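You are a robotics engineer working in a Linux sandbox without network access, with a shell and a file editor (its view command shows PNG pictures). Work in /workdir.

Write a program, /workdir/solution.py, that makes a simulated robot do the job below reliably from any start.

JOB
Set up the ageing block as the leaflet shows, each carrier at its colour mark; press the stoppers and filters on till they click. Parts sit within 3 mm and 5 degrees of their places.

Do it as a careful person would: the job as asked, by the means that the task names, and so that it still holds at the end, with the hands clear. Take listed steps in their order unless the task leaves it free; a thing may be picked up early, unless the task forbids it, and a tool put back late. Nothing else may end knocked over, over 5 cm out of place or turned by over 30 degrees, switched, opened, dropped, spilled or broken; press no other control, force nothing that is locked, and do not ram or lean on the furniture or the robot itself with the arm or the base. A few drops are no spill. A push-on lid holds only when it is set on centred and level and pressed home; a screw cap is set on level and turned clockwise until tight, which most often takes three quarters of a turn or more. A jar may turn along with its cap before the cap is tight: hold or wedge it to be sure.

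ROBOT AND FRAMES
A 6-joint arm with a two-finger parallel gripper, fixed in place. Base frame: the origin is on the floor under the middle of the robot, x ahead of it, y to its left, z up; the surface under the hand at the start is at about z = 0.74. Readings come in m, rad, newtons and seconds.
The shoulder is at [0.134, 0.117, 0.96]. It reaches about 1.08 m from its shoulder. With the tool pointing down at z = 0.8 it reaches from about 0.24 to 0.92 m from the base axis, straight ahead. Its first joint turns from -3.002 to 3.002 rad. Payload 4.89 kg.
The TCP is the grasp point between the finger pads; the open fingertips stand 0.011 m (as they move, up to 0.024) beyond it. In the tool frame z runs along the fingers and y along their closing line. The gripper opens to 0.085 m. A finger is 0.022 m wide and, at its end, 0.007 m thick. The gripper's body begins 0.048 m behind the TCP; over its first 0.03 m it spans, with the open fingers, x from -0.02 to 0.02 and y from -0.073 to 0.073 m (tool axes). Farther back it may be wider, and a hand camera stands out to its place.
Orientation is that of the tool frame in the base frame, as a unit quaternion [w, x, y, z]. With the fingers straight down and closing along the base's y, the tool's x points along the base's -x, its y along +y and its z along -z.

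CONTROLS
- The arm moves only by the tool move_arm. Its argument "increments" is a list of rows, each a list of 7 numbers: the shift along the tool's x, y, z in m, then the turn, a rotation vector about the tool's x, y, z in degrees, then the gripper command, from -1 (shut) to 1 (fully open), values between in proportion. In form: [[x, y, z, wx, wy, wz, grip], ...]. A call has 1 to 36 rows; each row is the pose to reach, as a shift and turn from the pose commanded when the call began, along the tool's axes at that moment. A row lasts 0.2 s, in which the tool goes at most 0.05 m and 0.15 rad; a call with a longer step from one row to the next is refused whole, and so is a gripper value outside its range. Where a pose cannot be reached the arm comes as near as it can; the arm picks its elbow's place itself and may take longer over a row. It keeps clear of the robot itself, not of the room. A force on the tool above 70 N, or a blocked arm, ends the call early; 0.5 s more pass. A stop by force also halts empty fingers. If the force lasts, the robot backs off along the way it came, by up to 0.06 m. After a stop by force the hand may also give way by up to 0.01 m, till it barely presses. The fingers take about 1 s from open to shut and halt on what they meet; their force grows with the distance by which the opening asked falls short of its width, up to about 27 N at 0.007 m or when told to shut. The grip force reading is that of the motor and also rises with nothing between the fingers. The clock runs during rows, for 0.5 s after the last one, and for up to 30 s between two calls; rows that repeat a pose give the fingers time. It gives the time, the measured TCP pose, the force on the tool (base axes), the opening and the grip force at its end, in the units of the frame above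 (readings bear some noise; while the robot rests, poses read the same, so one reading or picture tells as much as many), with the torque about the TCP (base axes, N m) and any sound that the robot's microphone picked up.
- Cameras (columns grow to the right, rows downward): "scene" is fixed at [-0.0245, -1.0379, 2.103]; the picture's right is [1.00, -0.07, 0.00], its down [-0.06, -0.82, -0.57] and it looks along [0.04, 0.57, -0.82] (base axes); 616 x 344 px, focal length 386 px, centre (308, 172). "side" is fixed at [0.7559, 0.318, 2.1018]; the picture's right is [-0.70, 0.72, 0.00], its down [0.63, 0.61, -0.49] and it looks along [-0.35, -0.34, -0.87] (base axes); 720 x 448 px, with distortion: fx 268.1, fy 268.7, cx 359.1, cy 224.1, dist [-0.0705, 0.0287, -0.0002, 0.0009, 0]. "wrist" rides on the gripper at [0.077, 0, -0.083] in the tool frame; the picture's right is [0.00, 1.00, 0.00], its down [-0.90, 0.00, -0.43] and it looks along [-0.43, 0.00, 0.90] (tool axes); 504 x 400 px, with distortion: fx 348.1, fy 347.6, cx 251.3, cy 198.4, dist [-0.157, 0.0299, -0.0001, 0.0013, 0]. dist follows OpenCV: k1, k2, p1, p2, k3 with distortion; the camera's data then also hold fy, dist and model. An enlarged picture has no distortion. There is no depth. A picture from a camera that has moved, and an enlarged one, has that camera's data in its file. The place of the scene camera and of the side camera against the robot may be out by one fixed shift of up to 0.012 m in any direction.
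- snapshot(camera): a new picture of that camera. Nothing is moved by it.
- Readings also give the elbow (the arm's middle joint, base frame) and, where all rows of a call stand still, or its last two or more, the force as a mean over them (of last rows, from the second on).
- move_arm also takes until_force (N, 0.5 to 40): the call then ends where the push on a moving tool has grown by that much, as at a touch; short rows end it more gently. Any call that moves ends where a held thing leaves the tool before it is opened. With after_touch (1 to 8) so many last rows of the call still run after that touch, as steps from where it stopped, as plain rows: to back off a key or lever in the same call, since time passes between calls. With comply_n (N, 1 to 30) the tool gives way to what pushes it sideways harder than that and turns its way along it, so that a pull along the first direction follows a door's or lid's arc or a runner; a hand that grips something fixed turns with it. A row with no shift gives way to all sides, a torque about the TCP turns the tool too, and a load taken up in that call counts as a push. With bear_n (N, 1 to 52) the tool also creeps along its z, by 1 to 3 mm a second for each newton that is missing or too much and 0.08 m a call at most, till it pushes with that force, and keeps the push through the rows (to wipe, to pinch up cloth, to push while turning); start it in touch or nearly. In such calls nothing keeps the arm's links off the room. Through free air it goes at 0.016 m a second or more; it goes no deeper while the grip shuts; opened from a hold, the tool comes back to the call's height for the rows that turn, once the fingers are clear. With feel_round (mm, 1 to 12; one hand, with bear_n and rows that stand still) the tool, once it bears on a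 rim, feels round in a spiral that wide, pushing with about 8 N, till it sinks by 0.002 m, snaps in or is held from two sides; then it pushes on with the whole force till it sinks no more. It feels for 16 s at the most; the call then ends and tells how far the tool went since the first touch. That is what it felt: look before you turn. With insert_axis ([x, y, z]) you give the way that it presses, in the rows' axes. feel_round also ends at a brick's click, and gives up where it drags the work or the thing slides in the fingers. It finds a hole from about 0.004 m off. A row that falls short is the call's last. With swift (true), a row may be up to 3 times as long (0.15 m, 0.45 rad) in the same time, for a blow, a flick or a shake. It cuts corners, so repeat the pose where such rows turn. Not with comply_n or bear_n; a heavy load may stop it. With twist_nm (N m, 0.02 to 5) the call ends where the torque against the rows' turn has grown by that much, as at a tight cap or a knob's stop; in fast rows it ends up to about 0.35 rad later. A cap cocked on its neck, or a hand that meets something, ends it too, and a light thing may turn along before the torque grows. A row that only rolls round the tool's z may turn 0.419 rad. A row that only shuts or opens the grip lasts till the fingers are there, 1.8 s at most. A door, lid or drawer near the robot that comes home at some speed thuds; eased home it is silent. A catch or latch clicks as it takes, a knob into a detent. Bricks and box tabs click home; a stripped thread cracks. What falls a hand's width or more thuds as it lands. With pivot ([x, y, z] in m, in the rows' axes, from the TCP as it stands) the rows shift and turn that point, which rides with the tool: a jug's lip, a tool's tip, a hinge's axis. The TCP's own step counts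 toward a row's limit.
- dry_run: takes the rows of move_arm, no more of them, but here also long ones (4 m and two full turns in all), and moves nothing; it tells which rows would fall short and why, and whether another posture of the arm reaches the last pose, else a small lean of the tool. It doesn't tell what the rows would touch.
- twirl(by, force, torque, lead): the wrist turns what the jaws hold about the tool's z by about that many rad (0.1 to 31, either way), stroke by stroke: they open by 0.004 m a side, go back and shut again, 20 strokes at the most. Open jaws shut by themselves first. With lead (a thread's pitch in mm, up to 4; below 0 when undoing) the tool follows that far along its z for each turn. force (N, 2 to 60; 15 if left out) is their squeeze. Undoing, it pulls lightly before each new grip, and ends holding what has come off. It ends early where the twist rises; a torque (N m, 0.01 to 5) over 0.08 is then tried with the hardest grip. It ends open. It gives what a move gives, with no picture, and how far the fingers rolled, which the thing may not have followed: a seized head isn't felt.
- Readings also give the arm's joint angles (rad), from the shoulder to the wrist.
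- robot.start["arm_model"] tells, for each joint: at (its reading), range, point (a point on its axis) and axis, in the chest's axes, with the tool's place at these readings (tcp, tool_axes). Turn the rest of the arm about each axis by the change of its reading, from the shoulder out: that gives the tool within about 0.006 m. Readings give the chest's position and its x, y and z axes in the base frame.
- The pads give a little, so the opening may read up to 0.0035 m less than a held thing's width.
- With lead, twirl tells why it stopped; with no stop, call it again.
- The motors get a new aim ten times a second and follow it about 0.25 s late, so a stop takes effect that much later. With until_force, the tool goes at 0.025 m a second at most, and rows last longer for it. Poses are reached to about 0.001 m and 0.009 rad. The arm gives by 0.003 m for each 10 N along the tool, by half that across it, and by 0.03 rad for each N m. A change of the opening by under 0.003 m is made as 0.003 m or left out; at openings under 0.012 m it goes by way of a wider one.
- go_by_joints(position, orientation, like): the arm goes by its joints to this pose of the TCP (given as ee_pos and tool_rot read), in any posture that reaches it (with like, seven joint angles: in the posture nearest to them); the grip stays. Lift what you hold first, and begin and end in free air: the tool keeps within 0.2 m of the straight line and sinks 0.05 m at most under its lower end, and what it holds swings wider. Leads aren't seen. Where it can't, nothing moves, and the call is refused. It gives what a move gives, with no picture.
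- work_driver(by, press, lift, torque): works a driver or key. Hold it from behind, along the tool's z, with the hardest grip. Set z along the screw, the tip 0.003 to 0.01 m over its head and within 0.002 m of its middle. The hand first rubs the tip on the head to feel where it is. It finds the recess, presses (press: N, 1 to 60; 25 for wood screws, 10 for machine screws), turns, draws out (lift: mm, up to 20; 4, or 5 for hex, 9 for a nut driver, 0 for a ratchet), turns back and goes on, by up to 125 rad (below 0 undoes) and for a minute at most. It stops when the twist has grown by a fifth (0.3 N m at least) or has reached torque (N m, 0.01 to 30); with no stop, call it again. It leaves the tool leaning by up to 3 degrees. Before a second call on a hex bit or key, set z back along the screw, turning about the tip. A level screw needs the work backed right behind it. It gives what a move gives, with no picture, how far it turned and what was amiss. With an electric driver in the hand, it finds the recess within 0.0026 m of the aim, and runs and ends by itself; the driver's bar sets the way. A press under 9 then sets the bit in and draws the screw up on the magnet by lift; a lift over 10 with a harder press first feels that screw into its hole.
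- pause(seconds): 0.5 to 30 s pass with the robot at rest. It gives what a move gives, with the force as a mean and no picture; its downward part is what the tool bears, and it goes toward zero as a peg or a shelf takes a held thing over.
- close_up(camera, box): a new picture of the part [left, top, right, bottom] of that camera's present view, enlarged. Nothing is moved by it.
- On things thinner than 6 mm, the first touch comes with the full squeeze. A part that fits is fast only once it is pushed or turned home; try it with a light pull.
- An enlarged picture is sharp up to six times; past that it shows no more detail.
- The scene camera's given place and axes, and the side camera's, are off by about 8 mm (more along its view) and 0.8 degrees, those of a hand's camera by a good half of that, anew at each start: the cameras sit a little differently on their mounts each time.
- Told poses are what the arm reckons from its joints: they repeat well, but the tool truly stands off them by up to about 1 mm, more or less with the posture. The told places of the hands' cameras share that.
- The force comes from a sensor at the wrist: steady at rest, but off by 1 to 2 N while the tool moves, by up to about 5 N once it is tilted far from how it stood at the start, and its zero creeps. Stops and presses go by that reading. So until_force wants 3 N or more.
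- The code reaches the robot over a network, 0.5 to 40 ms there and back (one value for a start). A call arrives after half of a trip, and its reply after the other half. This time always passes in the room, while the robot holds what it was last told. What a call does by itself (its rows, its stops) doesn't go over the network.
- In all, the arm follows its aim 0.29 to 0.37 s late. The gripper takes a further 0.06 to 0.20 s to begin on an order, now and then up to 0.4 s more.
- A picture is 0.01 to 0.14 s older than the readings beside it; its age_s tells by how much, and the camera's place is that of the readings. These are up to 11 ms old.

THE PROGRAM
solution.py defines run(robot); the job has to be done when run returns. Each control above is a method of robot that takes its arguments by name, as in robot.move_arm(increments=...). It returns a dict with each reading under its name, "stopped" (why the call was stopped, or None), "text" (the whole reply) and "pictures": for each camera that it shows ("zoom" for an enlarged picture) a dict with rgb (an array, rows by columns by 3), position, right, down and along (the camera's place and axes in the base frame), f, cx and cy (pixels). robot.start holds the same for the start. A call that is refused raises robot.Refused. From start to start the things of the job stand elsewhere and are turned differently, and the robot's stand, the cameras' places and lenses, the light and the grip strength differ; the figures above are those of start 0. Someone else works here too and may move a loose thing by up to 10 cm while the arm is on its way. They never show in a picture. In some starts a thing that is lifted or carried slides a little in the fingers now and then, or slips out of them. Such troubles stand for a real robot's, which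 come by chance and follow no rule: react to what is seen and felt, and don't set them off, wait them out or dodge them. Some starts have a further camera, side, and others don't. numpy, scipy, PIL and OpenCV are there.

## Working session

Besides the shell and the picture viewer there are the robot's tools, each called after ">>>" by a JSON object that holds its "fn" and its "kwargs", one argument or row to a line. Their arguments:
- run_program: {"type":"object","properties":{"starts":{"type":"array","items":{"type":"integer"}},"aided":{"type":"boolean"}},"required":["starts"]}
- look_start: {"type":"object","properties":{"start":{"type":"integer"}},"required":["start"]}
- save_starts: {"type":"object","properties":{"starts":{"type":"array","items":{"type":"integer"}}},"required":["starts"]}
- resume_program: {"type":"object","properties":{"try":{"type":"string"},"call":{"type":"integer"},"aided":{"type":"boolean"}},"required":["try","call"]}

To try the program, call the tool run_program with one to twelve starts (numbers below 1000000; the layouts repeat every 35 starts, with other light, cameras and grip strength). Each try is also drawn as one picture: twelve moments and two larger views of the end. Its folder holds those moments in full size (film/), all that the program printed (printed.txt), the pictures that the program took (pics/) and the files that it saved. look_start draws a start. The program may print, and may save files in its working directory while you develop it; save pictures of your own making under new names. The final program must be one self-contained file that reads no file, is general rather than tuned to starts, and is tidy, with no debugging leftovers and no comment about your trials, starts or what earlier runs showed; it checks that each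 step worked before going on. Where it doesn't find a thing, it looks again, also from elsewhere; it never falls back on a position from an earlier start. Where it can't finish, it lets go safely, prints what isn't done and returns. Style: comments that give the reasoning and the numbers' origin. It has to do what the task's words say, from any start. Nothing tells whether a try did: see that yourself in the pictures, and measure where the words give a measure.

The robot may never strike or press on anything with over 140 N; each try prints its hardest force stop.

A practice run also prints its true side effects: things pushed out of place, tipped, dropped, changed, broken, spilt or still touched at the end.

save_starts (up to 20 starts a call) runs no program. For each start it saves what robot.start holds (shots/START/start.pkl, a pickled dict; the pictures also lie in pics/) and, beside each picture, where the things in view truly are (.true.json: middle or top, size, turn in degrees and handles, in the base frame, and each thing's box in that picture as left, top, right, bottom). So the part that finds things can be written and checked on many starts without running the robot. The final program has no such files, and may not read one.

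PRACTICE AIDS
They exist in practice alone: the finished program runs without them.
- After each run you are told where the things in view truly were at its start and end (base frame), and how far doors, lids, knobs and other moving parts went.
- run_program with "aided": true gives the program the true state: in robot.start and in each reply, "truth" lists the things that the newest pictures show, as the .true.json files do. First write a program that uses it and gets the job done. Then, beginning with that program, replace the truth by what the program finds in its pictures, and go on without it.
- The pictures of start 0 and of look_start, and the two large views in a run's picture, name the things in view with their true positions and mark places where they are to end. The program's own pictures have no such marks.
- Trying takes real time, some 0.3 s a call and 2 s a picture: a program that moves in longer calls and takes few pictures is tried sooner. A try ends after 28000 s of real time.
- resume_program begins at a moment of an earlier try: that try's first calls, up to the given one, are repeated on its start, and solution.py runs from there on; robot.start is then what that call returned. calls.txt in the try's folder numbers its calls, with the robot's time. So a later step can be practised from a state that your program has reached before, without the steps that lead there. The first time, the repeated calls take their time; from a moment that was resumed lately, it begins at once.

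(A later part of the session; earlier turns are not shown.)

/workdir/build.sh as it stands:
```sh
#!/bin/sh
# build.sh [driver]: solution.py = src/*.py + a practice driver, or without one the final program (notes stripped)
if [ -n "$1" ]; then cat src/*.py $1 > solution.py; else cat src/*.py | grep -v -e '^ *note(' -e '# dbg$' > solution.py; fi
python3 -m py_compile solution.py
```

```bash
cd /workdir && cat src/j_find.py
```

```text
# ---------------------------------------------------------------- making out a part

# How much colour counts beside the edges in a match.
COLOUR_WEIGHT = 0.6


def sight_masks(world, part, pose, pictures):
    """For each picture, which points of a part's outline no other thing hides.

    A part that is still sought is itself among the clutter, which then doesn't count."""
    return {picture: world.in_sight(part.kind.outline(pose, picture.camera.at)[0], picture.camera.at, (part,),
                                    clutter=part.pose is not None) for picture in pictures}


def fit_part(world, part, pose, pictures, reaches=(0.003, 0.002, 0.001, 0.0006),
             leeway=(0.004, 0.004, 0.003, 0.1, 0.1, 0.1)):
    """The part's pose that fits the pictures best, and each picture's share of edges found."""
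    clear = sight_masks(world, part, pose, pictures)

    def outline(x, picture):
        points, tangents, seen = part.kind.outline(pose.nudged(x), picture.camera.at)
        return points, tangents, seen & clear[picture]

    x, _, shares = fit_outline(outline, leeway, pictures, reaches)
    return pose.nudged(x), shares


def tint(kind, colour):
    """From 0 to 1: how much a log colour, less that of the bench, looks like this kind of part."""
    def ramp(value, low, high):
        return np.clip((value - low) / (high - low), 0, 1)

    red, green, blue = np.moveaxis(colour, -1, 0)
    if kind is TUBE:
        # The glass is faintly teal.
        return (ramp(green - 0.6 * red - 0.4 * blue, 0.01, 0.06)
                * ramp(green - blue, -0.06, -0.01) * ramp(blue - red, -0.15, -0.05))
    if kind is FILTER:
        # Yellow.
        return ramp(np.minimum(red, green + 0.1) - blue, 0.1, 0.5)
    if kind is STOPPER:
        # Cream: light, and only a little yellow.
        return ramp(red + 2 * np.clip(red - blue, -0.1, 0.12), 0.1, 0.5) * ramp(red - blue, 0.5, 0.3)
    # A carrier has any strong colour, the steel thermometer none.
    return ramp(np.ptp(colour, axis=-1), 0.15, 0.5) * (kind is CARRIER)


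@functools.lru_cache(8)
def tints(world, kind, picture):
    return tint(kind, np.log(picture.smooth() + 8) - world.bench_colour) * picture.open


def standing_out(world, kind, pose, picture, shifts=np.zeros((1, 3))):
    """For each shift of the pose, how much more of the kind's colour shows inside it than beside it."""
    inner, outer = (tints(world, kind, picture)[picture.index(picture.project(points + shifts[:, None]))].mean(1)
                    for points in kind.surround(pose, picture.camera.at))
    return inner - outer


def hue(world, pictures, points, skip=()):
    """The direction in which the colour at these points departs from grey."""
    colours = np.vstack([picture.colours(points[world.in_sight(points, picture.camera.at, skip, clutter=False)])
                         for picture in pictures])
    colours = np.log(colours + 8) - world.bench_colour
    colours -= colours.mean(1, keepdims=True)
    return unit((colours * norm(colours)[:, None]).sum(0))


def match(world, part, pose, pictures):
    """From 0 to about 1.2: how well the pictures' edges and colours follow the part at this pose."""
    total, count, whole = 0.0, 0, 1
    for picture, clear in sight_masks(world, part, pose, pictures).items():
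        points, tangents, seen = part.kind.outline(pose, picture.camera.at)
        whole = max(whole, seen.sum())
        seen = seen & clear & picture.shows(points)
        spread = round(max(0.0004 * picture.scale(pose.at), 0.7), 1)
        total, count = total + agreement(picture, points[seen], tangents[seen], spread).sum(), count + seen.sum()
    colour = np.mean([standing_out(world, part.kind, pose, picture) for picture in pictures])
    # A few points in sight prove nothing.
    return total / max(count, 0.6 * whole) + COLOUR_WEIGHT * colour


def stances(kind, place, floor, lying):
    """Poses in which a part may stand (or lie) with its axis over the place, each with shifts to try."""
    square = grid(span(-0.018, 0.018, 0.002), span(-0.018, 0.018, 0.002), (0.0,))
    for tilt, height in kind.rests + kind.leans:
        at = place + (floor + height) * UP
        if tilt % 180 == 0 and not lying:
            for yaw in np.radians(np.arange(0, 180, 15)) if kind is CARRIER else (0.0,):
                yield Pose(at, tilted(tilt, yaw)), square
        elif tilt % 180 and lying:
            # A thermometer is spotted by its dial, a tube or a carrier anywhere along its length.
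            mark, along = (kind.handles[0], 0.012) if kind is THERMOMETER else (0, max(0.8 * kind.half, 0.012))
            shifts = grid(span(-along, along, 0.003) - mark, span(-0.01, 0.01, 0.0025))
            for yaw in np.radians(np.arange(0, 360, 6 if kind.half > 0.02 else 15)):
                yield Pose(at, tilted(tilt, yaw)), shifts @ np.array([level(yaw), level(yaw + np.pi / 2)])


def rough_match(world, kind, pose, shifts, pictures):
    """The best of these shifts of the pose, by widened edges: (score, pose)."""
    total = np.zeros(len(shifts))
    for picture in pictures:
        points, tangents, seen = kind.outline(pose, picture.camera.at)
        points, tangents = points[seen][::2], tangents[seen][::2]
        _, normals = trace(picture, points, tangents)
        field = picture.edges(round(max(0.0012 * picture.scale(pose.at), 1.2)))
        along = ((normals[:, 0] - 1j * normals[:, 1]) ** 2).astype(np.complex64)
        total += (field[picture.index(picture.project(points + shifts[:, None]))] @ along).real / len(points)
        total += COLOUR_WEIGHT * standing_out(world, kind, pose, picture, shifts)
    return total.max() / len(pictures), pose.shifted(shifts[total.argmax()])


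def search_place(world, part, place, pictures):
    """The pose that suits a part best at this place: (match, pose)."""
    kind, found = part.kind, [(0.0, None)]
    for lying, floor in itertools.product((False, True), world.floors(place)):
        middle = place + (floor + (0.014 if lying else kind.half)) * UP
        ends = middle + np.outer((-1, 0, 1), 0 * UP if lying else kind.half * UP)
        merits = [(picture.shows(ends) & world.in_sight(ends + 0.01 * UP, picture.camera.at, (part,), False)).sum()
                  - norm(picture.camera.at - middle) for picture in pictures]
        views = [pictures[k] for k in np.argsort(merits)[::-1][:4] if merits[k] > 0]
        if not views:
            continue
        rough = [rough_match(world, kind, *stance, views[:3]) for stance in stances(kind, place, floor, lying)]
        tried = []
        for _, pose in sorted(rough, key=lambda pair: -pair[0]):
            if len(tried) < 3 and all(angle(pose.axis, other) > 25 for other in tried):
                tried.append(pose.axis)
                pose, _ = fit_part(world, part, pose, views, (0.003, 0.002, 0.001))
                if not world.taken(part, pose):
                    found.append((match(world, part, pose, views), pose))
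    return best_of(found)


def polish(world, part, pose, pictures):
    """Fits from several starts close by, since one rim is easily taken for the next: (match, pose)."""
    best = -1.0, pose
    steps = [Pose(0.004 * way @ pose.axes, np.eye(3)) for way in (0 * UP, pose.axis, -pose.axis, UP, -UP)]
    if part.kind is TUBE:
        # Only its band tells a tube's ends apart.
        steps.insert(1, Pose(np.zeros(3), turn([np.pi, 0, 0])))
    for step in steps:
        fitted, _ = fit_part(world, part, best[1] * step, pictures)
        best = best_of([best, (match(world, part, fitted, pictures), fitted)])
    return best


def place_of(kind, pose):
    """The place on the bench by which a part is sought: its middle, or a thermometer's dial."""
    return pose(kind.handles[0] * UP * (kind is THERMOMETER)) * (1, 1, 0)


def extent(kind, pose):
    """Points round a part, to frame it in a picture."""
    return pose(np.vstack([kind.rims[0][::3], kind.half * UP, -kind.half * UP]))


def apart(kind, one, other):
    """How far a part's ends are from each other at two poses."""
    ends = np.outer((-1, 1), kind.half * UP)
    return norm(one(ends) - other(ends)).max()


def close_views(arm, part, pose, avoid=()):
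    """Two enlarged pictures of a part at pose, from free directions that lie well apart.

    The directions in avoid (a list, which grows) have been tried already."""
    points = extent(part.kind, pose)[::4]
    views = arm.viewpoints(pose.at, (0.22, 0.27, 0.33, 0.40))
    if not views:
        raise Trouble(f"the camera can't get a view of the {part}")
    costs = []
    for tool, sight in views:
        line = pose.at + span(0.1, 0.9, 0.05)[:, None] * (tool(LENS) - pose.at)
        hidden = (1 - arm.world.in_sight(points, tool(LENS), (part,)).mean()
                  + 4 * (arm.world.clutter_gaps(line) < 0.01).mean())
        # Seen along its axis a part shows little of its tilt.
        end_on = max(abs(sight @ pose.axis) - 0.85, 0)
        stale = sum(max(1 - angle(sight, other) / 25, 0) for other in avoid)
        slant = abs(angle(sight, -UP) - 35) / 50
        costs.append(4 * hidden + 8 * end_on + stale + slant + 4 * norm(tool(LENS) - pose.at))
    pictures, sights = [], []
    for _ in range(2):
        alike = [sum(max(1 - angle(sight, other) / 45, 0) for other in sights) for _, sight in views]
        efforts = [arm.effort(tool) for tool, _ in views]
        tool, sight = views[np.argmin(np.array(costs) + 4 * np.array(alike) + 0.3 * np.array(efforts))]
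        arm.travel(tool)
        pictures.append(arm.world.strike_out(arm.close_up(extent(part.kind, pose), 0.015)))
        sights.append(sight)
    return pictures, sights


def inspect(arm, part):
    """Looks closely at where a part is thought to be. Its pose is then measured, or None."""
    world, kind, tried = arm.world, part.kind, []
    for _ in range(3):
        pose = part.pose
        pictures, sights = close_views(arm, part, pose, tried)
        tried += sights
        other = search_place(world, part, place_of(kind, pose), pictures)[1]
        score, part.pose = best_of([polish(world, part, start, pictures) for start in (pose, other) if start])
        note("inspect", part, score, part.pose.at, angle(part.pose.axis, UP), apart(kind, pose, part.pose))
        if score < 0.7 * kind.sure or world.taken(part, part.pose):
            break
        # A doubtful match, or a part that was partly out of the picture, gets another look.
        if score > kind.sure and apart(kind, pose, part.pose) < 0.015:
            if kind is CARRIER:
                part.hue = hue(world, pictures, part.pose(kind.inner), (part,))
            return True
    part.pose = None
    return False


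# ---------------------------------------------------------------- finding the parts

def round_places(kind, chart, pictures, most):
    """Places where the pictures' edges form the rims on top of a standing stopper or filter."""
    rims = joined([circle((0, 0, 0), radius, 32) for _, radius in kind.circles[-2:]])
    found = [hit for floor in (BENCH, BENCH + BOARD)
             for hit in chart.scan(chart.edges(pictures, floor + 2 * kind.half), *rims, (0.0,), most)]
    return [at for _, at, _ in sorted(found, key=lambda hit: -hit[0])[:most]]


def raised_places(world, chart, most):
    """Small things that stand up to 0.035 m high in the stereo points and are not known yet."""
    cloud = world.cloud[world.gaps(world.cloud, within=0.01) > 0.005]
    cells = np.round(chart.cells(cloud)).astype(int)
    inside = ((cells >= 0) & (cells < chart.shape)).all(1)
    low = cloud[:, 2] < world.floor(cloud) + 0.035
    maps = np.zeros((2, *chart.shape), np.float32)
    maps[(low[inside].astype(int), *cells[inside].T)] = 1
    size = 0.012 / chart.cell
    spots = cv2.GaussianBlur(maps[1], (0, 0), 0.6 * size) - cv2.GaussianBlur(maps[1] + 2 * maps[0], (0, 0), 2 * size)
    return chart.points(0, chart.peaks(spots, most))


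def tinted_places(world, kind, chart, pictures, most):
    """Spots of the kind's colour."""
    colour, shown = chart.colours(pictures, BENCH + (0.045 if kind is CARRIER else 0.02))
    likeness = tint(kind, colour - world.bench_colour) * shown
    size = min(kind.radius, 0.014) / chart.cell
    spots = cv2.GaussianBlur(likeness, (0, 0), 0.6 * size) - cv2.GaussianBlur(likeness, (0, 0), 2 * size)
    return chart.points(0, chart.peaks(spots - 0.03, most))


def likely_places(world, kind, pictures, most):
    """Sets of places worth a search for this kind of part, the likeliest first."""
    chart = bench_chart(world)
    if kind is CARRIER and CARRIER_BOARD in world.fixtures:
        yield [world.fixtures[CARRIER_BOARD]((x, 0, 0)) * (1, 1, 0) for x in CARRIER_BOARD.holes[:3, 0]]
    if kind in (STOPPER, FILTER):
        yield round_places(kind, chart, pictures, most // 2)
    if kind is not THERMOMETER:
        yield tinted_places(world, kind, chart, pictures, most)
    yield raised_places(world, chart, most)


def seek(arm, kind, pictures, most):
    """Searches the survey's pictures for the lost parts of a kind, and checks each find from close by."""
    world, doubtful, tried = arm.world, [], []
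    lost = [part for part in world.parts if part.kind is kind and part.pose is None and part is not arm.held]

    def check(pose):
        if lost and not world.taken(lost[0], pose) and all(apart(kind, pose, other) > 0.02 for other in tried):
            tried.append(pose)
            lost[0].pose = pose
            map_clutter(world, keep=False)
            try:
                if inspect(arm, lost[0]):
                    lost.pop(0)
            except Trouble:
                lost[0].pose = None
            map_clutter(world)

    for places in likely_places(world, kind, pictures, most) if lost else ():
        for place in places:
            score, pose = search_place(world, lost[0], place, pictures)
            # From afar a standing carrier scores lower, but its rack's holes come first.
            if score > kind.sure * (0.6 if kind is CARRIER else 1.1):
                note("candidate", kind.name, score, pose.at)
                check(pose)
            elif score > 0.5 * kind.sure:
                doubtful.append((score, pose))
            if not lost:
                return
    for score, pose in sorted(doubtful, key=lambda pair: -pair[0])[:most]:
        if lost: note("doubtful", kind.name, score, pose.at)  # dbg
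        check(pose)


def look_round(arm, thorough=0):
    """Surveys the bench anew and finds what is lost; each step of thorough looks from elsewhere and at more."""
    world = arm.world
    # Shut fingers would hide the middle of each picture.
    arm.set_fingers(OPEN)
    rows = survey(arm, bearing(world.fixtures[BLOCK].at), (0, 16, -16)[thorough % 3])
    pictures = rows[0] + rows[1]
    block, _ = scan_fixture(BLOCK, bench_chart(world), pictures, np.radians(np.arange(0, 360, 3)))
    block, shares = fit_fixture(BLOCK, block, pictures)
    # The close views of the calibration are better, unless the block has been moved since.
    if shares.max() > 0.5 and norm(block(BLOCK.points) - world.fixtures[BLOCK](BLOCK.points)).max() > 0.003:
        world.move_block(block)
    world.bench_colour = bench_colour(world, pictures)
    find_boards(world, pictures)
    world.cloud = stereo_cloud(rows)
    for picture in pictures:
        world.strike_out(picture)
    for part in world.loose():
        views = [picture for picture in pictures if picture.shows(extent(part.kind, part.pose)).mean() > 0.8]
        if views and match(world, part, part.pose, views) < 0.45 * part.kind.sure:
            note("gone", part, match(world, part, part.pose, views))
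            part.pose = None
    map_clutter(world)
    # The plainest kinds come first; each find makes the search for the rest easier.
    for kind in (CARRIER, FILTER, STOPPER, TUBE, THERMOMETER):
        seek(arm, kind, pictures, 10 + 8 * thorough)
    return pictures
```

```bash
cd /workdir && ./build.sh drv/log.py && rm -rf src_run034 && cp -r src src_run034 && wc -l solution.py && df -h /workdir | tail -1 && free -m | head -2
```

```text
2338 solution.py
/dev/vda        252G  7.4G   74G  10% /
               total        used        free      shared  buff/cache   available
Mem:            3984         361        3529          13         344        3623
```

>>> {"fn": "run_program", "kwargs": {
  "starts": [49,65,42,44,54,60,75,56]
}}

```text
start 49: the program ran to its end; ended at 1149 s after 608 calls; force stops 0; side effects: none; picture: runs/034_start49/film.png
truly, at the start (base frame, m): ageing block middle [0.815, -0.148, 0.768], turned -87.0 degrees; ageing tube middle [0.88, 0.078, 0.755], turned 89.0 degrees; specimen carrier middle [0.743, -0.426, 0.823], turned -98.0 degrees; ageing tube middle [0.641, -0.168, 0.795], turned -116.0 degrees; specimen carrier middle [0.734, -0.495, 0.823], turned -98.0 degrees; ageing tube middle [0.603, 0.13, 0.795], turned 114.0 degrees; specimen carrier middle [0.753, -0.357, 0.823], turned -98.0 degrees; dial thermometer middle [0.852, -0.422, 0.749], turned -159.0 degrees; bored stopper middle [0.834, 0.112, 0.754], turned 85.0 degrees; air filter middle [0.849, -0.334, 0.752], turned -29.0 degrees; bored stopper middle [0.602, 0.021, 0.754], turned 101.0 degrees; air filter middle [0.601, -0.532, 0.76], turned 84.0 degrees; bored stopper middle [0.629, -0.104, 0.754], turned -127.0 degrees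; air filter middle [0.939, -0.452, 0.752], turned -83.0 degrees; tube board middle [0.72, 0.112, 0.759], turned -90.0 degrees
truly, at the end (base frame, m): ageing block middle [0.815, -0.148, 0.768], turned -87.0 degrees; ageing tube middle [0.817, -0.186, 0.807], turned 86.0 degrees; specimen carrier middle [0.812, -0.067, 0.831], turned -86.0 degrees; ageing tube middle [0.815, -0.126, 0.807], turned -103.0 degrees; specimen carrier middle [0.815, -0.126, 0.831], turned -87.0 degrees; ageing tube middle [0.811, -0.066, 0.807], turned 102.0 degrees; specimen carrier middle [0.817, -0.186, 0.831], turned -86.0 degrees; dial thermometer middle [0.82, -0.237, 0.795], turned 125.0 degrees; bored stopper middle [0.815, -0.126, 0.862], turned -179.0 degrees; air filter middle [0.812, -0.067, 0.906], turned -11.0 degrees; bored stopper middle [0.817, -0.186, 0.862], turned 90.0 degrees; air filter middle [0.815, -0.126, 0.906], turned 117.0 degrees; bored stopper middle [0.811, -0.066, 0.862], turned -117.0 degrees; air filter middle [0.817, -0.186, 0.906], turned -36.0 degrees; tube board middle [0.72, 0.112, 0.759], turned -90.0 degrees
truly, parts that move: brown kit box lid turns from 90 (shut) to 0 (open) degrees: 0 at the start, 0 to 0 on the way, 0 at the end; brown kit box right lid wing turns from 90 (shut) to 0 (open) degrees: 0 at the start, 0 to 0 on the way, 0 at the end; brown kit box lid flap turns from 90 (shut) to 0 (open) degrees: 0 at the start, 0 to 0 on the way, 0 at the end
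carrier for bore 2: the carrier didn't come up (stopped in row 2: the held thing left the tool; the commanded pose is now the measured one)
All is set up.

start 65: the program ran to its end; ended at 1211 s after 637 calls; force stops 0; side effects: none; picture: runs/034_start65/film.png
truly, at the start (base frame, m): ageing block middle [0.841, -0.15, 0.768], turned -85.0 degrees; ageing tube middle [0.664, 0.146, 0.795], turned -131.0 degrees; specimen carrier middle [0.815, -0.417, 0.823], turned -90.0 degrees; ageing tube middle [0.955, 0.078, 0.756], turned -87.0 degrees; specimen carrier middle [0.815, -0.487, 0.823], turned -90.0 degrees; ageing tube middle [0.741, 0.063, 0.803], turned 28.0 degrees; specimen carrier middle [0.815, -0.347, 0.823], turned -90.0 degrees; dial thermometer middle [0.705, -0.435, 0.755], turned 76.0 degrees; bored stopper middle [0.647, -0.041, 0.754], turned -170.0 degrees; air filter middle [0.657, -0.557, 0.752], turned -44.0 degrees; bored stopper middle [0.721, -0.184, 0.754], turned -110.0 degrees; air filter middle [0.83, -0.639, 0.752], turned -21.0 degrees; bored stopper middle [0.724, -0.277, 0.754], turned 165.0 degrees; air filter middle [0.771, -0.376, 0.76], turned 73.0 degrees
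truly, at the end (base frame, m): ageing block middle [0.841, -0.15, 0.768], turned -85.0 degrees; ageing tube middle [0.835, -0.069, 0.807], turned -149.0 degrees; specimen carrier middle [0.835, -0.068, 0.831], turned -84.0 degrees; ageing tube middle [0.844, -0.188, 0.807], turned -50.0 degrees; specimen carrier middle [0.84, -0.128, 0.831], turned -85.0 degrees; ageing tube middle [0.84, -0.128, 0.807], turned 10.0 degrees; specimen carrier middle [0.845, -0.188, 0.831], turned -85.0 degrees; dial thermometer middle [0.848, -0.239, 0.795], turned 74.0 degrees; bored stopper middle [0.835, -0.069, 0.862], turned -167.0 degrees; air filter middle [0.835, -0.068, 0.906], turned -9.0 degrees; bored stopper middle [0.84, -0.128, 0.862], turned -105.0 degrees; air filter middle [0.845, -0.188, 0.906], turned 114.0 degrees; bored stopper middle [0.844, -0.188, 0.862], turned -176.0 degrees; air filter middle [0.84, -0.128, 0.906], turned 85.0 degrees
truly, parts that move: brown kit box right lid wing turns from 90 (shut) to 0 (open) degrees: 0 at the start, 0 to 0 on the way, 0 at the end; brown kit box lid turns from 90 (shut) to 0 (open) degrees: 0 at the start, 0 to 0 on the way, 0 at the end; brown kit box lid flap turns from 90 (shut) to 0 (open) degrees: 0 at the start, 0 to 0 on the way, 0 at the end
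filter for bore 3: the fingers didn't get hold of the filter
All is set up.

start 42: the program ran to its end; ended at 1197 s after 630 calls; force stops 0; side effects: none; picture: runs/034_start42/film.png
truly, at the start (base frame, m): ageing block middle [0.689, -0.261, 0.768], turned -179.0 degrees; ageing tube middle [0.818, 0.043, 0.756], turned 106.0 degrees; specimen carrier middle [0.721, -0.479, 0.823], turned -90.0 degrees; ageing tube middle [0.892, 0.003, 0.755], turned 94.0 degrees; specimen carrier middle [0.721, -0.549, 0.823], turned -90.0 degrees; ageing tube middle [0.649, -0.018, 0.803], turned -166.0 degrees; specimen carrier middle [0.721, -0.409, 0.823], turned -90.0 degrees; dial thermometer middle [0.567, -0.414, 0.753], turned -118.0 degrees; bored stopper middle [0.644, 0.053, 0.762], turned 95.0 degrees; air filter middle [0.8, -0.397, 0.752], turned -139.0 degrees; bored stopper middle [0.653, -0.144, 0.754], turned -71.0 degrees; air filter middle [0.512, -0.456, 0.751], turned 134.0 degrees; bored stopper middle [0.555, -0.135, 0.754], turned -104.0 degrees; air filter middle [0.592, -0.633, 0.76], turned 40.0 degrees; tube board middle [0.662, 0.065, 0.759], turned -92.0 degrees
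truly, at the end (base frame, m): ageing block middle [0.689, -0.261, 0.768], turned -179.0 degrees; ageing tube middle [0.712, -0.26, 0.807], turned 86.0 degrees; specimen carrier middle [0.772, -0.259, 0.831], turned 2.0 degrees; ageing tube middle [0.651, -0.262, 0.807], turned 71.0 degrees; specimen carrier middle [0.712, -0.261, 0.831], turned 2.0 degrees; ageing tube middle [0.771, -0.259, 0.807], turned -180.0 degrees; specimen carrier middle [0.652, -0.262, 0.831], turned 2.0 degrees; dial thermometer middle [0.599, -0.263, 0.795], turned 61.0 degrees; bored stopper middle [0.712, -0.26, 0.862], turned 73.0 degrees; air filter middle [0.712, -0.261, 0.906], turned -137.0 degrees; bored stopper middle [0.651, -0.262, 0.862], turned -76.0 degrees; air filter middle [0.652, -0.262, 0.906], turned 180.0 degrees; bored stopper middle [0.771, -0.259, 0.862], turned -97.0 degrees; air filter middle [0.772, -0.259, 0.906], turned 71.0 degrees; tube board middle [0.662, 0.065, 0.759], turned -92.0 degrees
truly, parts that move: brown kit box lid flap turns from 90 (shut) to 0 (open) degrees: 0 at the start, 0 to 0 on the way, 0 at the end
filter for bore 1: the fingers met something on the way to the filter
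All is set up.

start 44: the program ran to its end; ended at 1338 s after 766 calls; force stops 0; side effects: none; picture: runs/034_start44/film.png
truly, at the start (base frame, m): ageing block middle [0.824, -0.206, 0.768], turned -91.0 degrees; ageing tube middle [0.8, 0.148, 0.803], turned -86.0 degrees; specimen carrier middle [0.815, -0.467, 0.823], turned -90.0 degrees; ageing tube middle [0.686, 0.121, 0.803], turned 2.0 degrees; specimen carrier middle [0.815, -0.537, 0.823], turned -90.0 degrees; ageing tube middle [0.705, -0.145, 0.795], turned 107.0 degrees; specimen carrier middle [0.815, -0.397, 0.823], turned -90.0 degrees; dial thermometer middle [0.939, -0.597, 0.749], turned -65.0 degrees; bored stopper middle [0.945, -0.008, 0.754], turned -6.0 degrees; air filter middle [0.648, -0.444, 0.752], turned -14.0 degrees; bored stopper middle [0.889, 0.0, 0.754], turned -4.0 degrees; air filter middle [0.772, -0.414, 0.76], turned -30.0 degrees; bored stopper middle [0.683, -0.083, 0.754], turned 110.0 degrees; air filter middle [0.721, -0.534, 0.76], turned 8.0 degrees; carrier board middle [0.77, -0.497, 0.759], turned -90.0 degrees
truly, at the end (base frame, m): ageing block middle [0.824, -0.206, 0.768], turned -91.0 degrees; ageing tube middle [0.826, -0.125, 0.807], turned -101.0 degrees; specimen carrier middle [0.825, -0.126, 0.831], turned -90.0 degrees; ageing tube middle [0.824, -0.185, 0.807], turned -22.0 degrees; specimen carrier middle [0.823, -0.185, 0.831], turned -89.0 degrees; ageing tube middle [0.823, -0.245, 0.807], turned 106.0 degrees; specimen carrier middle [0.822, -0.246, 0.831], turned -90.0 degrees; dial thermometer middle [0.939, -0.597, 0.749], turned -65.0 degrees; bored stopper middle [0.823, -0.245, 0.862], turned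 -24.0 degrees; air filter middle [0.823, -0.185, 0.906], turned 8.0 degrees; bored stopper middle [0.824, -0.185, 0.862], turned -1.0 degrees; air filter middle [0.822, -0.246, 0.906], turned -25.0 degrees; bored stopper middle [0.826, -0.125, 0.862], turned 110.0 degrees; air filter middle [0.826, -0.126, 0.906], turned 37.0 degrees; carrier board middle [0.77, -0.497, 0.759], turned -90.0 degrees
truly, parts that move: brown kit box right lid wing turns from 90 (shut) to 0 (open) degrees: 0 at the start, 0 to 0 on the way, 0 at the end; brown kit box lid turns from 90 (shut) to 0 (open) degrees: 0 at the start, 0 to 0 on the way, 0 at the end; brown kit box lid flap turns from 90 (shut) to 0 (open) degrees: 0 at the start, 0 to 0 on the way, 0 at the end; brown kit box right side turns from 90 (shut) to 0 (open) degrees: 0 at the start, 0 to 0 on the way, 0 at the end; brown kit box right back ear turns from 90 (shut) to 0 (open) degrees: 0 at the start, 0 to 0 on the way, 0 at the end
thermometer for the small hole: there is no way to get hold of the thermometer
thermometer for the small hole: there is no way to get hold of the thermometer
thermometer for the small hole: there is no way to get hold of the thermometer
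thermometer for the small hole: there is no way to get hold of the thermometer
thermometer for the small hole: there is no way to get hold of the thermometer
thermometer for the small hole: there is no way to get hold of the thermometer
thermometer for the small hole: there is no way to get hold of the thermometer
thermometer for the small hole: there is no way to get hold of the thermometer
thermometer for the small hole: there is no way to get hold of the thermometer
thermometer for the small hole: there is no way to get hold of the thermometer
Not done: thermometer in the small hole

start 54: the program ran to its end; ended at 1065 s after 565 calls; force stops 0; side effects: none; picture: runs/034_start54/film.png
truly, at the start (base frame, m): ageing block middle [0.863, -0.217, 0.768], turned -87.0 degrees; ageing tube middle [0.771, -0.049, 0.803], turned 169.0 degrees; specimen carrier middle [0.799, -0.482, 0.823], turned -87.0 degrees; ageing tube middle [0.627, 0.055, 0.755], turned -95.0 degrees; specimen carrier middle [0.802, -0.552, 0.823], turned -87.0 degrees; ageing tube middle [0.736, -0.325, 0.795], turned -150.0 degrees; specimen carrier middle [0.795, -0.412, 0.823], turned -87.0 degrees; dial thermometer middle [0.895, -0.669, 0.749], turned -139.0 degrees; bored stopper middle [0.645, 0.116, 0.754], turned -47.0 degrees; air filter middle [0.718, -0.485, 0.76], turned 172.0 degrees; bored stopper middle [0.645, -0.151, 0.754], turned 85.0 degrees; air filter middle [0.938, -0.567, 0.752], turned 134.0 degrees; bored stopper middle [0.661, -0.216, 0.754], turned 89.0 degrees; air filter middle [0.895, -0.46, 0.752], turned 175.0 degrees
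truly, at the end (base frame, m): ageing block middle [0.863, -0.217, 0.768], turned -87.0 degrees; ageing tube middle [0.86, -0.135, 0.807], turned 165.0 degrees; specimen carrier middle [0.86, -0.134, 0.831], turned -86.0 degrees; ageing tube middle [0.864, -0.255, 0.807], turned -143.0 degrees; specimen carrier middle [0.862, -0.196, 0.831], turned -86.0 degrees; ageing tube middle [0.862, -0.196, 0.807], turned -140.0 degrees; specimen carrier middle [0.863, -0.255, 0.831], turned -86.0 degrees; dial thermometer middle [0.867, -0.308, 0.795], turned 34.0 degrees; bored stopper middle [0.86, -0.135, 0.862], turned -67.0 degrees; air filter middle [0.86, -0.134, 0.906], turned -162.0 degrees; bored stopper middle [0.864, -0.255, 0.862], turned 86.0 degrees; air filter middle [0.864, -0.255, 0.906], turned 152.0 degrees; bored stopper middle [0.862, -0.196, 0.862], turned 92.0 degrees; air filter middle [0.862, -0.196, 0.906], turned -175.0 degrees
truly, parts that move: brown kit box right lid wing turns from 90 (shut) to 0 (open) degrees: 0 at the start, 0 to 0 on the way, 0 at the end; brown kit box lid turns from 90 (shut) to 0 (open) degrees: 0 at the start, 0 to 0 on the way, 0 at the end; brown kit box lid flap turns from 90 (shut) to 0 (open) degrees: 0 at the start, 0 to 0 on the way, 0 at the end
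All is set up.

start 60: the program ran to its end; ended at 1079 s after 594 calls; force stops 0; side effects: none; picture: runs/034_start60/film.png
truly, at the start (base frame, m): ageing block middle [0.823, -0.145, 0.768], turned -95.0 degrees; ageing tube middle [0.878, 0.063, 0.795], turned -18.0 degrees; specimen carrier middle [0.775, -0.405, 0.823], turned -93.0 degrees; ageing tube middle [0.695, 0.121, 0.803], turned 141.0 degrees; specimen carrier middle [0.771, -0.475, 0.823], turned -93.0 degrees; ageing tube middle [0.679, -0.054, 0.795], turned -91.0 degrees; specimen carrier middle [0.78, -0.335, 0.823], turned -93.0 degrees; dial thermometer middle [0.953, -0.536, 0.749], turned 156.0 degrees; bored stopper middle [0.875, 0.143, 0.756], turned 127.0 degrees; air filter middle [0.731, -0.411, 0.76], turned 61.0 degrees; bored stopper middle [0.642, 0.03, 0.754], turned -27.0 degrees; air filter middle [0.931, -0.437, 0.752], turned -147.0 degrees; bored stopper middle [0.658, -0.159, 0.754], turned 70.0 degrees; air filter middle [0.894, -0.325, 0.752], turned -150.0 degrees; brown kit box right lid wing middle [0.682, 0.377, 0.741], turned to 0.0 degrees (shut 90.0, open 0.0); tube board middle [0.77, 0.112, 0.759], turned -90.0 degrees
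truly, at the end (base frame, m): ageing block middle [0.823, -0.145, 0.768], turned -95.0 degrees; ageing tube middle [0.82, -0.183, 0.807], turned -24.0 degrees; specimen carrier middle [0.83, -0.063, 0.831], turned -95.0 degrees; ageing tube middle [0.83, -0.062, 0.807], turned 129.0 degrees; specimen carrier middle [0.825, -0.122, 0.831], turned -94.0 degrees; ageing tube middle [0.825, -0.122, 0.807], turned -94.0 degrees; specimen carrier middle [0.821, -0.183, 0.831], turned -94.0 degrees; dial thermometer middle [0.815, -0.234, 0.796], turned 111.0 degrees; bored stopper middle [0.82, -0.183, 0.862], turned 144.0 degrees; air filter middle [0.82, -0.183, 0.906], turned 79.0 degrees; bored stopper middle [0.825, -0.122, 0.862], turned -49.0 degrees; air filter middle [0.825, -0.122, 0.906], turned -135.0 degrees; bored stopper middle [0.83, -0.062, 0.862], turned 100.0 degrees; air filter middle [0.83, -0.063, 0.906], turned -132.0 degrees; brown kit box right lid wing middle [0.682, 0.377, 0.741], turned to 0.0 degrees (shut 90.0, open 0.0); tube board middle [0.77, 0.112, 0.759], turned -90.0 degrees
truly, parts that move: brown kit box right lid wing turns from 90 (shut) to 0 (open) degrees: 0 at the start, 0 to 0 on the way, 0 at the end; brown kit box lid turns from 90 (shut) to 0 (open) degrees: 0 at the start, 0 to 0 on the way, 0 at the end; brown kit box lid flap turns from 90 (shut) to 0 (open) degrees: 0 at the start, 0 to 0 on the way, 0 at the end
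All is set up.

start 75: the program ran to its end; ended at 1027 s after 561 calls; force stops 0; side effects: none; picture: runs/034_start75/film.png
truly, at the start (base frame, m): ageing block middle [0.669, -0.058, 0.768], turned -91.0 degrees; ageing tube middle [0.715, 0.281, 0.803], turned 124.0 degrees; specimen carrier middle [0.739, -0.312, 0.823], turned -82.0 degrees; ageing tube middle [0.843, 0.155, 0.795], turned 80.0 degrees; specimen carrier middle [0.749, -0.381, 0.823], turned -82.0 degrees; ageing tube middle [0.806, 0.025, 0.795], turned 2.0 degrees; specimen carrier middle [0.729, -0.243, 0.823], turned -82.0 degrees; dial thermometer middle [0.903, -0.384, 0.749], turned 2.0 degrees; bored stopper middle [0.593, 0.14, 0.754], turned 151.0 degrees; air filter middle [0.833, -0.359, 0.752], turned -18.0 degrees; bored stopper middle [0.714, 0.207, 0.762], turned -172.0 degrees; air filter middle [0.577, -0.472, 0.752], turned -147.0 degrees; bored stopper middle [0.609, 0.251, 0.754], turned -163.0 degrees; air filter middle [0.85, -0.306, 0.752], turned -153.0 degrees; carrier board middle [0.699, -0.348, 0.759], turned -82.0 degrees; blue plug middle [0.656, -0.551, 0.746], turned 1.0 degrees
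truly, at the end (base frame, m): ageing block middle [0.669, -0.058, 0.768], turned -91.0 degrees; ageing tube middle [0.668, -0.095, 0.807], turned 99.0 degrees; specimen carrier middle [0.673, 0.022, 0.831], turned -92.0 degrees; ageing tube middle [0.671, -0.037, 0.807], turned 62.0 degrees; specimen carrier middle [0.67, -0.036, 0.831], turned -92.0 degrees; ageing tube middle [0.672, 0.023, 0.807], turned -2.0 degrees; specimen carrier middle [0.668, -0.095, 0.831], turned -91.0 degrees; dial thermometer middle [0.666, -0.147, 0.795], turned -16.0 degrees; bored stopper middle [0.672, 0.023, 0.862], turned 141.0 degrees; air filter middle [0.67, -0.036, 0.906], turned 3.0 degrees; bored stopper middle [0.671, -0.037, 0.862], turned 164.0 degrees; air filter middle [0.668, -0.095, 0.906], turned -153.0 degrees; bored stopper middle [0.668, -0.095, 0.862], turned 159.0 degrees; air filter middle [0.672, 0.023, 0.906], turned -132.0 degrees; carrier board middle [0.699, -0.348, 0.759], turned -82.0 degrees; blue plug middle [0.656, -0.551, 0.746], turned 1.0 degrees
truly, parts that move: brown kit box right lid wing turns from 90 (shut) to 0 (open) degrees: 0 at the start, 0 to 0 on the way, 0 at the end; brown kit box lid turns from 90 (shut) to 0 (open) degrees: 0 at the start, 0 to 0 on the way, 0 at the end; brown kit box lid flap turns from 90 (shut) to 0 (open) degrees: 0 at the start, 0 to 0 on the way, 0 at the end
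All is set up.

start 56: the program ran to its end; ended at 1060 s after 563 calls; force stops 0; side effects: none; picture: runs/034_start56/film.png
truly, at the start (base frame, m): ageing block middle [0.827, 0.003, 0.768], turned -94.0 degrees; ageing tube middle [0.769, 0.264, 0.803], turned 154.0 degrees; specimen carrier middle [0.815, -0.267, 0.823], turned -90.0 degrees; ageing tube middle [0.694, 0.029, 0.795], turned -138.0 degrees; specimen carrier middle [0.815, -0.337, 0.823], turned -90.0 degrees; ageing tube middle [0.643, 0.094, 0.795], turned -152.0 degrees; specimen carrier middle [0.815, -0.197, 0.823], turned -90.0 degrees; dial thermometer middle [0.645, -0.256, 0.749], turned 170.0 degrees; bored stopper middle [0.647, 0.179, 0.754], turned -70.0 degrees; air filter middle [0.759, -0.423, 0.76], turned -9.0 degrees; bored stopper middle [0.642, 0.259, 0.754], turned 168.0 degrees; air filter middle [0.894, -0.298, 0.752], turned 146.0 degrees; bored stopper middle [0.713, 0.095, 0.754], turned 159.0 degrees; air filter middle [0.867, -0.244, 0.752], turned 163.0 degrees
truly, at the end (base frame, m): ageing block middle [0.827, 0.003, 0.768], turned -94.0 degrees; ageing tube middle [0.83, 0.025, 0.807], turned 135.0 degrees; specimen carrier middle [0.834, 0.085, 0.831], turned -94.0 degrees; ageing tube middle [0.833, 0.085, 0.807], turned -134.0 degrees; specimen carrier middle [0.83, 0.025, 0.831], turned -94.0 degrees; ageing tube middle [0.825, -0.035, 0.807], turned -157.0 degrees; specimen carrier middle [0.825, -0.034, 0.831], turned -94.0 degrees; dial thermometer middle [0.822, -0.086, 0.796], turned 64.0 degrees; bored stopper middle [0.83, 0.025, 0.862], turned -71.0 degrees; air filter middle [0.833, 0.085, 0.906], turned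 24.0 degrees; bored stopper middle [0.833, 0.085, 0.862], turned 162.0 degrees; air filter middle [0.825, -0.034, 0.906], turned -175.0 degrees; bored stopper middle [0.825, -0.035, 0.862], turned 147.0 degrees; air filter middle [0.83, 0.025, 0.906], turned -178.0 degrees
truly, parts that move: brown kit box right lid wing turns from 90 (shut) to 0 (open) degrees: 0 at the start, 0 to 0 on the way, 0 at the end; brown kit box lid turns from 90 (shut) to 0 (open) degrees: 0 at the start, 0 to 0 on the way, 0 at the end; brown kit box right back ear turns from 90 (shut) to 0 (open) degrees: 0 at the start, 0 to 0 on the way, 0 at the end; brown kit box lid flap turns from 90 (shut) to 0 (open) degrees: 0 at the start, 0 to 0 on the way, 0 at the end
All is set up.
```

```bash
cd /workdir && grep -n -i "thermo" runs/034_start44/log.txt | head -40; ls runs/034_start44 | head -30; cat dev.py | head -80; cat drv/log.py
```

```text
25:247 doubtful thermometer 0.3792 [ 0.939 -0.599  0.745] 
26:264 inspect thermometer 0.5743 [ 0.941 -0.597  0.749] 80.82 0.005597 
27:270 inspect thermometer 0.5978 [ 0.94  -0.597  0.75 ] 81.23 0.001248 
28:270 TROUBLE there is no way to get hold of the thermometer 
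29:283 inspect thermometer 0.5603 [ 0.94  -0.597  0.75 ] 81.18 0.0005751 
30:283 TROUBLE there is no way to get hold of the thermometer 
34:352 inspect thermometer 0.5635 [ 0.94  -0.597  0.75 ] 81.75 0.00108 
41:394 inspect thermometer 0.5781 [ 0.941 -0.597  0.749] 81.33 0.001273 
42:394 TROUBLE there is no way to get hold of the thermometer 
43:449 inspect thermometer 0.5316 [ 0.941 -0.598  0.749] 81.21 0.0005693 
44:449 TROUBLE there is no way to get hold of the thermometer 
45:507 inspect thermometer 0.52 [ 0.94  -0.598  0.749] 80.88 0.0006916 
46:507 TROUBLE there is no way to get hold of the thermometer 
176:1152 inspect thermometer 0.5818 [ 0.94  -0.597  0.75 ] 81.28 0.001393 
177:1152 TROUBLE there is no way to get hold of the thermometer 
178:1164 inspect thermometer 0.5787 [ 0.941 -0.598  0.749] 81.25 0.001033 
179:1164 TROUBLE there is no way to get hold of the thermometer 
180:1219 inspect thermometer 0.5918 [ 0.94  -0.597  0.75 ] 81.21 0.001079 
181:1219 TROUBLE there is no way to get hold of the thermometer 
182:1270 inspect thermometer 0.5706 [ 0.94  -0.598  0.749] 80.89 0.0008936 
183:1270 TROUBLE there is no way to get hold of the thermometer 
184:1325 inspect thermometer 0.5401 [ 0.94  -0.597  0.749] 80.9 0.000299 
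185:1325 TROUBLE there is no way to get hold of the thermometer 
calls.txt
film
film.png
log.txt
n001.jpg
n002.jpg
n002.pkl
n003.jpg
n004.jpg
n004.pkl
n005.jpg
n005.pkl
n006.jpg
n007.jpg
n008.jpg
n009.jpg
n009.pkl
n010.jpg
n010.pkl
n011.jpg
n012.jpg
n013.jpg
n014.jpg
n014.pkl
n015.jpg
n015.pkl
n016.jpg
n017.jpg
n018.jpg
n019.jpg
import glob,pickle,json,time,sys
for _f in sorted(glob.glob('/workdir/src/*.py')): exec(compile(open(_f).read(),_f,'exec'))
np.set_printoptions(precision=4,suppress=True,linewidth=170)
def draw(pic,curves,sc=1,label=''):
    im=cv2.resize(pic.rgb[:,:,::-1].copy(),None,fx=sc,fy=sc,interpolation=cv2.INTER_CUBIC)
    for pts,col in curves:
        for u in pic.project(np.reshape(pts,(-1,3))):
            u=(u+0.5)*sc-0.5
            if np.abs(u).max()<5000: cv2.circle(im,(int(round(u[0]*8)),int(round(u[1]*8))),6,col,-1,cv2.LINE_AA,3)
    if label: cv2.putText(im,label,(3,14),0,0.45,(0,255,255),1)
    return im
def mont(ims,cols,out='pics/m.png',sc=1):
    h=max(i.shape[0] for i in ims); w=max(i.shape[1] for i in ims); rows=(len(ims)+cols-1)//cols
    M=np.zeros((rows*h,cols*w,3),np.uint8)
    for k,i in enumerate(ims): M[k//cols*h:k//cols*h+i.shape[0],k%cols*w:k%cols*w+i.shape[1]]=i if i.ndim==3 else i[...,None]
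    if sc!=1: M=cv2.resize(M,None,fx=sc,fy=sc,interpolation=cv2.INTER_AREA)
    cv2.imwrite(out,M)
NAMES={'ageing tube':TUBE,'bored stopper':STOPPER,'air filter':FILTER,'dial thermometer':THERMOMETER,'specimen carrier':CARRIER}
def mkpic(r,eye): return Picture(r['data'],Pose(r['at'],r['axes']),r['opening'],eye)
def data(s):
    D=pickle.load(open(sorted(glob.glob(f'/workdir/runs/*_start{s}/data.pkl'))[-1],'rb'))
    for k in ('cal','far','near'): D[k]=[mkpic(r,D['eye']) for r in D[k]]
    D['close']=[(t,[mkpic(r,D['eye']) for r in p]) for t,p in D['close']]; D['block']=Pose(*D['block'])
    return D
def have(): return sorted({int(f.split('start')[1].split('/')[0]) for f in glob.glob('/workdir/runs/*/data.pkl')})
def tpose(t):
    "pose from truth (yaw convention: axis leans toward yaw-90?)"
    return Pose(t['centre'],tilted(t['tilt'],np.radians(t['yaw'])))
def topview(points,mid,truth=()):
    ch=Chart(SHOULDER+0.72*level(mid),mid,(1.0,1.5),0.003)
    im=np.zeros(ch.shape+(3,),np.uint8)
    p=points[np.argsort(points[:,2])]; c=np.round(ch.cells(p)).astype(int); ok=((c>=0)&(c<ch.shape)).all(1)
    col=cv2.applyColorMap(np.clip((p[ok,2]-0.74)/0.3*255,0,255).astype(np.uint8)[:,None],cv2.COLORMAP_TURBO)[:,0]
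    im[c[ok,0],c[ok,1]]=col
    for t in truth:
        if t['name'] in NAMES: cv2.circle(im,tuple(np.round(ch.cells(np.array(t['centre']))).astype(int)[::-1].tolist()),7,(255,255,255),1)
    return np.ascontiguousarray(im[::-1,::-1])
import os
def true_parts(D):
    "Parts fitted from truth + close views"
    out=[]
    for t,P in D['close']:
        k=NAMES[t['name']]; best=None
        for dy in ((0,) if t['tilt']<3 or t['tilt']>177 else (0,90,180,270)):
            p0=Pose(t['centre'],tilted(t['tilt'],np.radians(t['yaw']+dy)))
            x,dev,sh=fit_outline(lambda x,pic:k.outline(p0.nudged(x),pic.camera.at),[.003]*3+[.05]*3,P,(.003,.002,.001,.0006))
            if best is None or sh.sum()>best[0]: best=sh.sum(),p0.nudged(x)
        out.append((t['name'],best[1].at,best[1].axes,t['tilt']))
    return out
def cached(s):
    f=f'/workdir/cache/{s}.pkl'
    if not os.path.exists(f):
        os.makedirs('/workdir/cache',exist_ok=True)
        D=data(s); w=World(); w.fixtures[BLOCK]=D['block']; find_boards(w,D['far']+D['near'])
        pickle.dump(dict(fix={k.name:(p.at,p.axes) for k,p in w.fixtures.items()},cloud=stereo_cloud([D['far'],D['near']]).astype(np.float32),parts=true_parts(D)),open(f,'wb'))
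    C=pickle.load(open(f,'rb')); w=World()
    for fx in (BLOCK,TUBE_BOARD,CARRIER_BOARD): w.fixtures[fx]=Pose(*C['fix'][fx.name])
    w.parts=[Part(NAMES[n],Pose(a,b)) for n,a,b,_ in C['parts']]
    return w,C['cloud'].astype(float)
def note(*a,**k): pass
def loadpic(r):
    p=Picture.__new__(Picture); p.rgb=r['rgb']; p.height,p.width=p.rgb.shape[:2]; p.f=r['f']; p.centre=r['centre']; p.camera=p.told=Pose(*r['cam'])
    p.open=r['open'].copy() if r['open'].dtype==bool else np.unpackbits(r['open']).reshape(p.height,p.width).astype(bool)
    return p
def fake_arm(w,tool,opening=.085):
    a=Arm.__new__(Arm); a.world=w; a.eye=np.zeros(6); a.asked=opening; a.held=a.hold=a.grip=None
    q=inverse(tool.at,tool.axes)[0]; x,y,z,ww=Rotation.from_matrix(tool.axes).as_quat()
    a.reading={'ee_pos':tool.at,'tool_rot':[ww,x,y,z],'joint angles':np.insert(q,2,0),'opening':opening}
    return a
def runpic(d,n,eye,opening=.085):
    f=glob.glob(f'{d}/pics/{n:03d}_*.json')[0]; j=json.load(open(f)); j['rgb']=cv2.imread(f[:-5]+'.png')[:,:,::-1]
    cam=Pose(j['position'],np.column_stack([j['right'],j['down'],j['along']]))
    tool=cam*Pose(LENS,turn([0,-np.radians(LENS_LEAN),0])@turn(np.pi/2*UP)).inverse()
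    return Picture(j,tool,opening,eye)
def wrist_numbers(d): return sorted(int(os.path.basename(f).split('_')[0]) for f in glob.glob(f'{d}/pics/*_wrist.png'))
import re
class Held:
    def __init__(s,r):
        s.pose=Pose(*r['tool']); s.hold=Pose(*r['hold']); s.opening=r['opening']; s.held=Part({k.name:k for k in NAMES.values()}[r['kind']]); s.grip=Grip(s.hold,r['width'],0)
def pairs(runs):


import os, time, sys
_LOG = open("log.txt", "w"); _N = [0]; _R = [None]; _T0 = time.time()
np.set_printoptions(precision=3, suppress=True, linewidth=200)
import pickle
def note(*a, picture=None, curves=(), keep=None, truth=None):
    tag = ""
    if keep is not None:
        pickle.dump(dict(rgb=picture.rgb, f=picture.f, centre=picture.centre, cam=(picture.camera.at, picture.camera.axes), open=np.packbits(picture.open),
                         tool=(keep.pose.at, keep.pose.axes), hold=(keep.hold.at, keep.hold.axes), opening=keep.opening, width=keep.grip.width, kind=keep.held.kind.name), open(f"n{_N[0] + 1:03d}.pkl", "wb"))
    if truth is not None and "truth" in _R[0].robot.start:
        T = [t for t in _R[0].robot.snapshot(camera="wrist")["truth"] if t["name"] == "specimen carrier" and norm(np.array(t["centre"]) - truth.at) < 0.02]
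        a += ("TRUE", [round((t["yaw"] - np.degrees(np.arctan2(truth.axes[1, 0], truth.axes[0, 0])) + 90) % 180 - 90, 1) for t in T])
    if picture is not None:
        _N[0] += 1; tag = f"[n{_N[0]:03d}]"
        im = picture.rgb[:, :, ::-1].copy(); im[~picture.open] = im[~picture.open] * 0.7
        for p, _, seen in curves:
            for u in picture.project(p[seen]):
                if np.abs(u).max() < 3000: cv2.circle(im, (int(u[0] * 8), int(u[1] * 8)), 8, (0, 0, 255), -1, cv2.LINE_AA, 3)
        cv2.putText(im, f"{tag} {a[0]}", (3, 16), 0, .55, (0, 255, 255)); cv2.imwrite(f"n{_N[0]:03d}.jpg", im)
    print(f"{_R[0].reading['time']:.0f}", *[f"{v:.4g}" if isinstance(v, (float, np.floating)) else v for v in a], tag, file=_LOG, flush=True)
_init = Arm.__init__
def _arm(s, *a): _init(s, *a); _R[0] = s
Arm.__init__ = _arm
_rows = Arm.rows
def _logged(s, poses, rest=1, **o):
    r = _rows(s, poses, rest, **o)
    if s.reading.get("heard") or (r and "until_force" not in o): note("!!", s.reading.get("heard"), r, s.pose.at, s.opening)
    return r
Arm.rows = _logged
_ti = Trouble.__init__
def _trouble(s, m): _ti(s, m); note("TROUBLE", m)
Trouble.__init__ = _trouble
_run = run
def run(robot):
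    _run(robot); import resource; note("end", time.time() - _T0, resource.getrusage(0).ru_maxrss // 1024)
```

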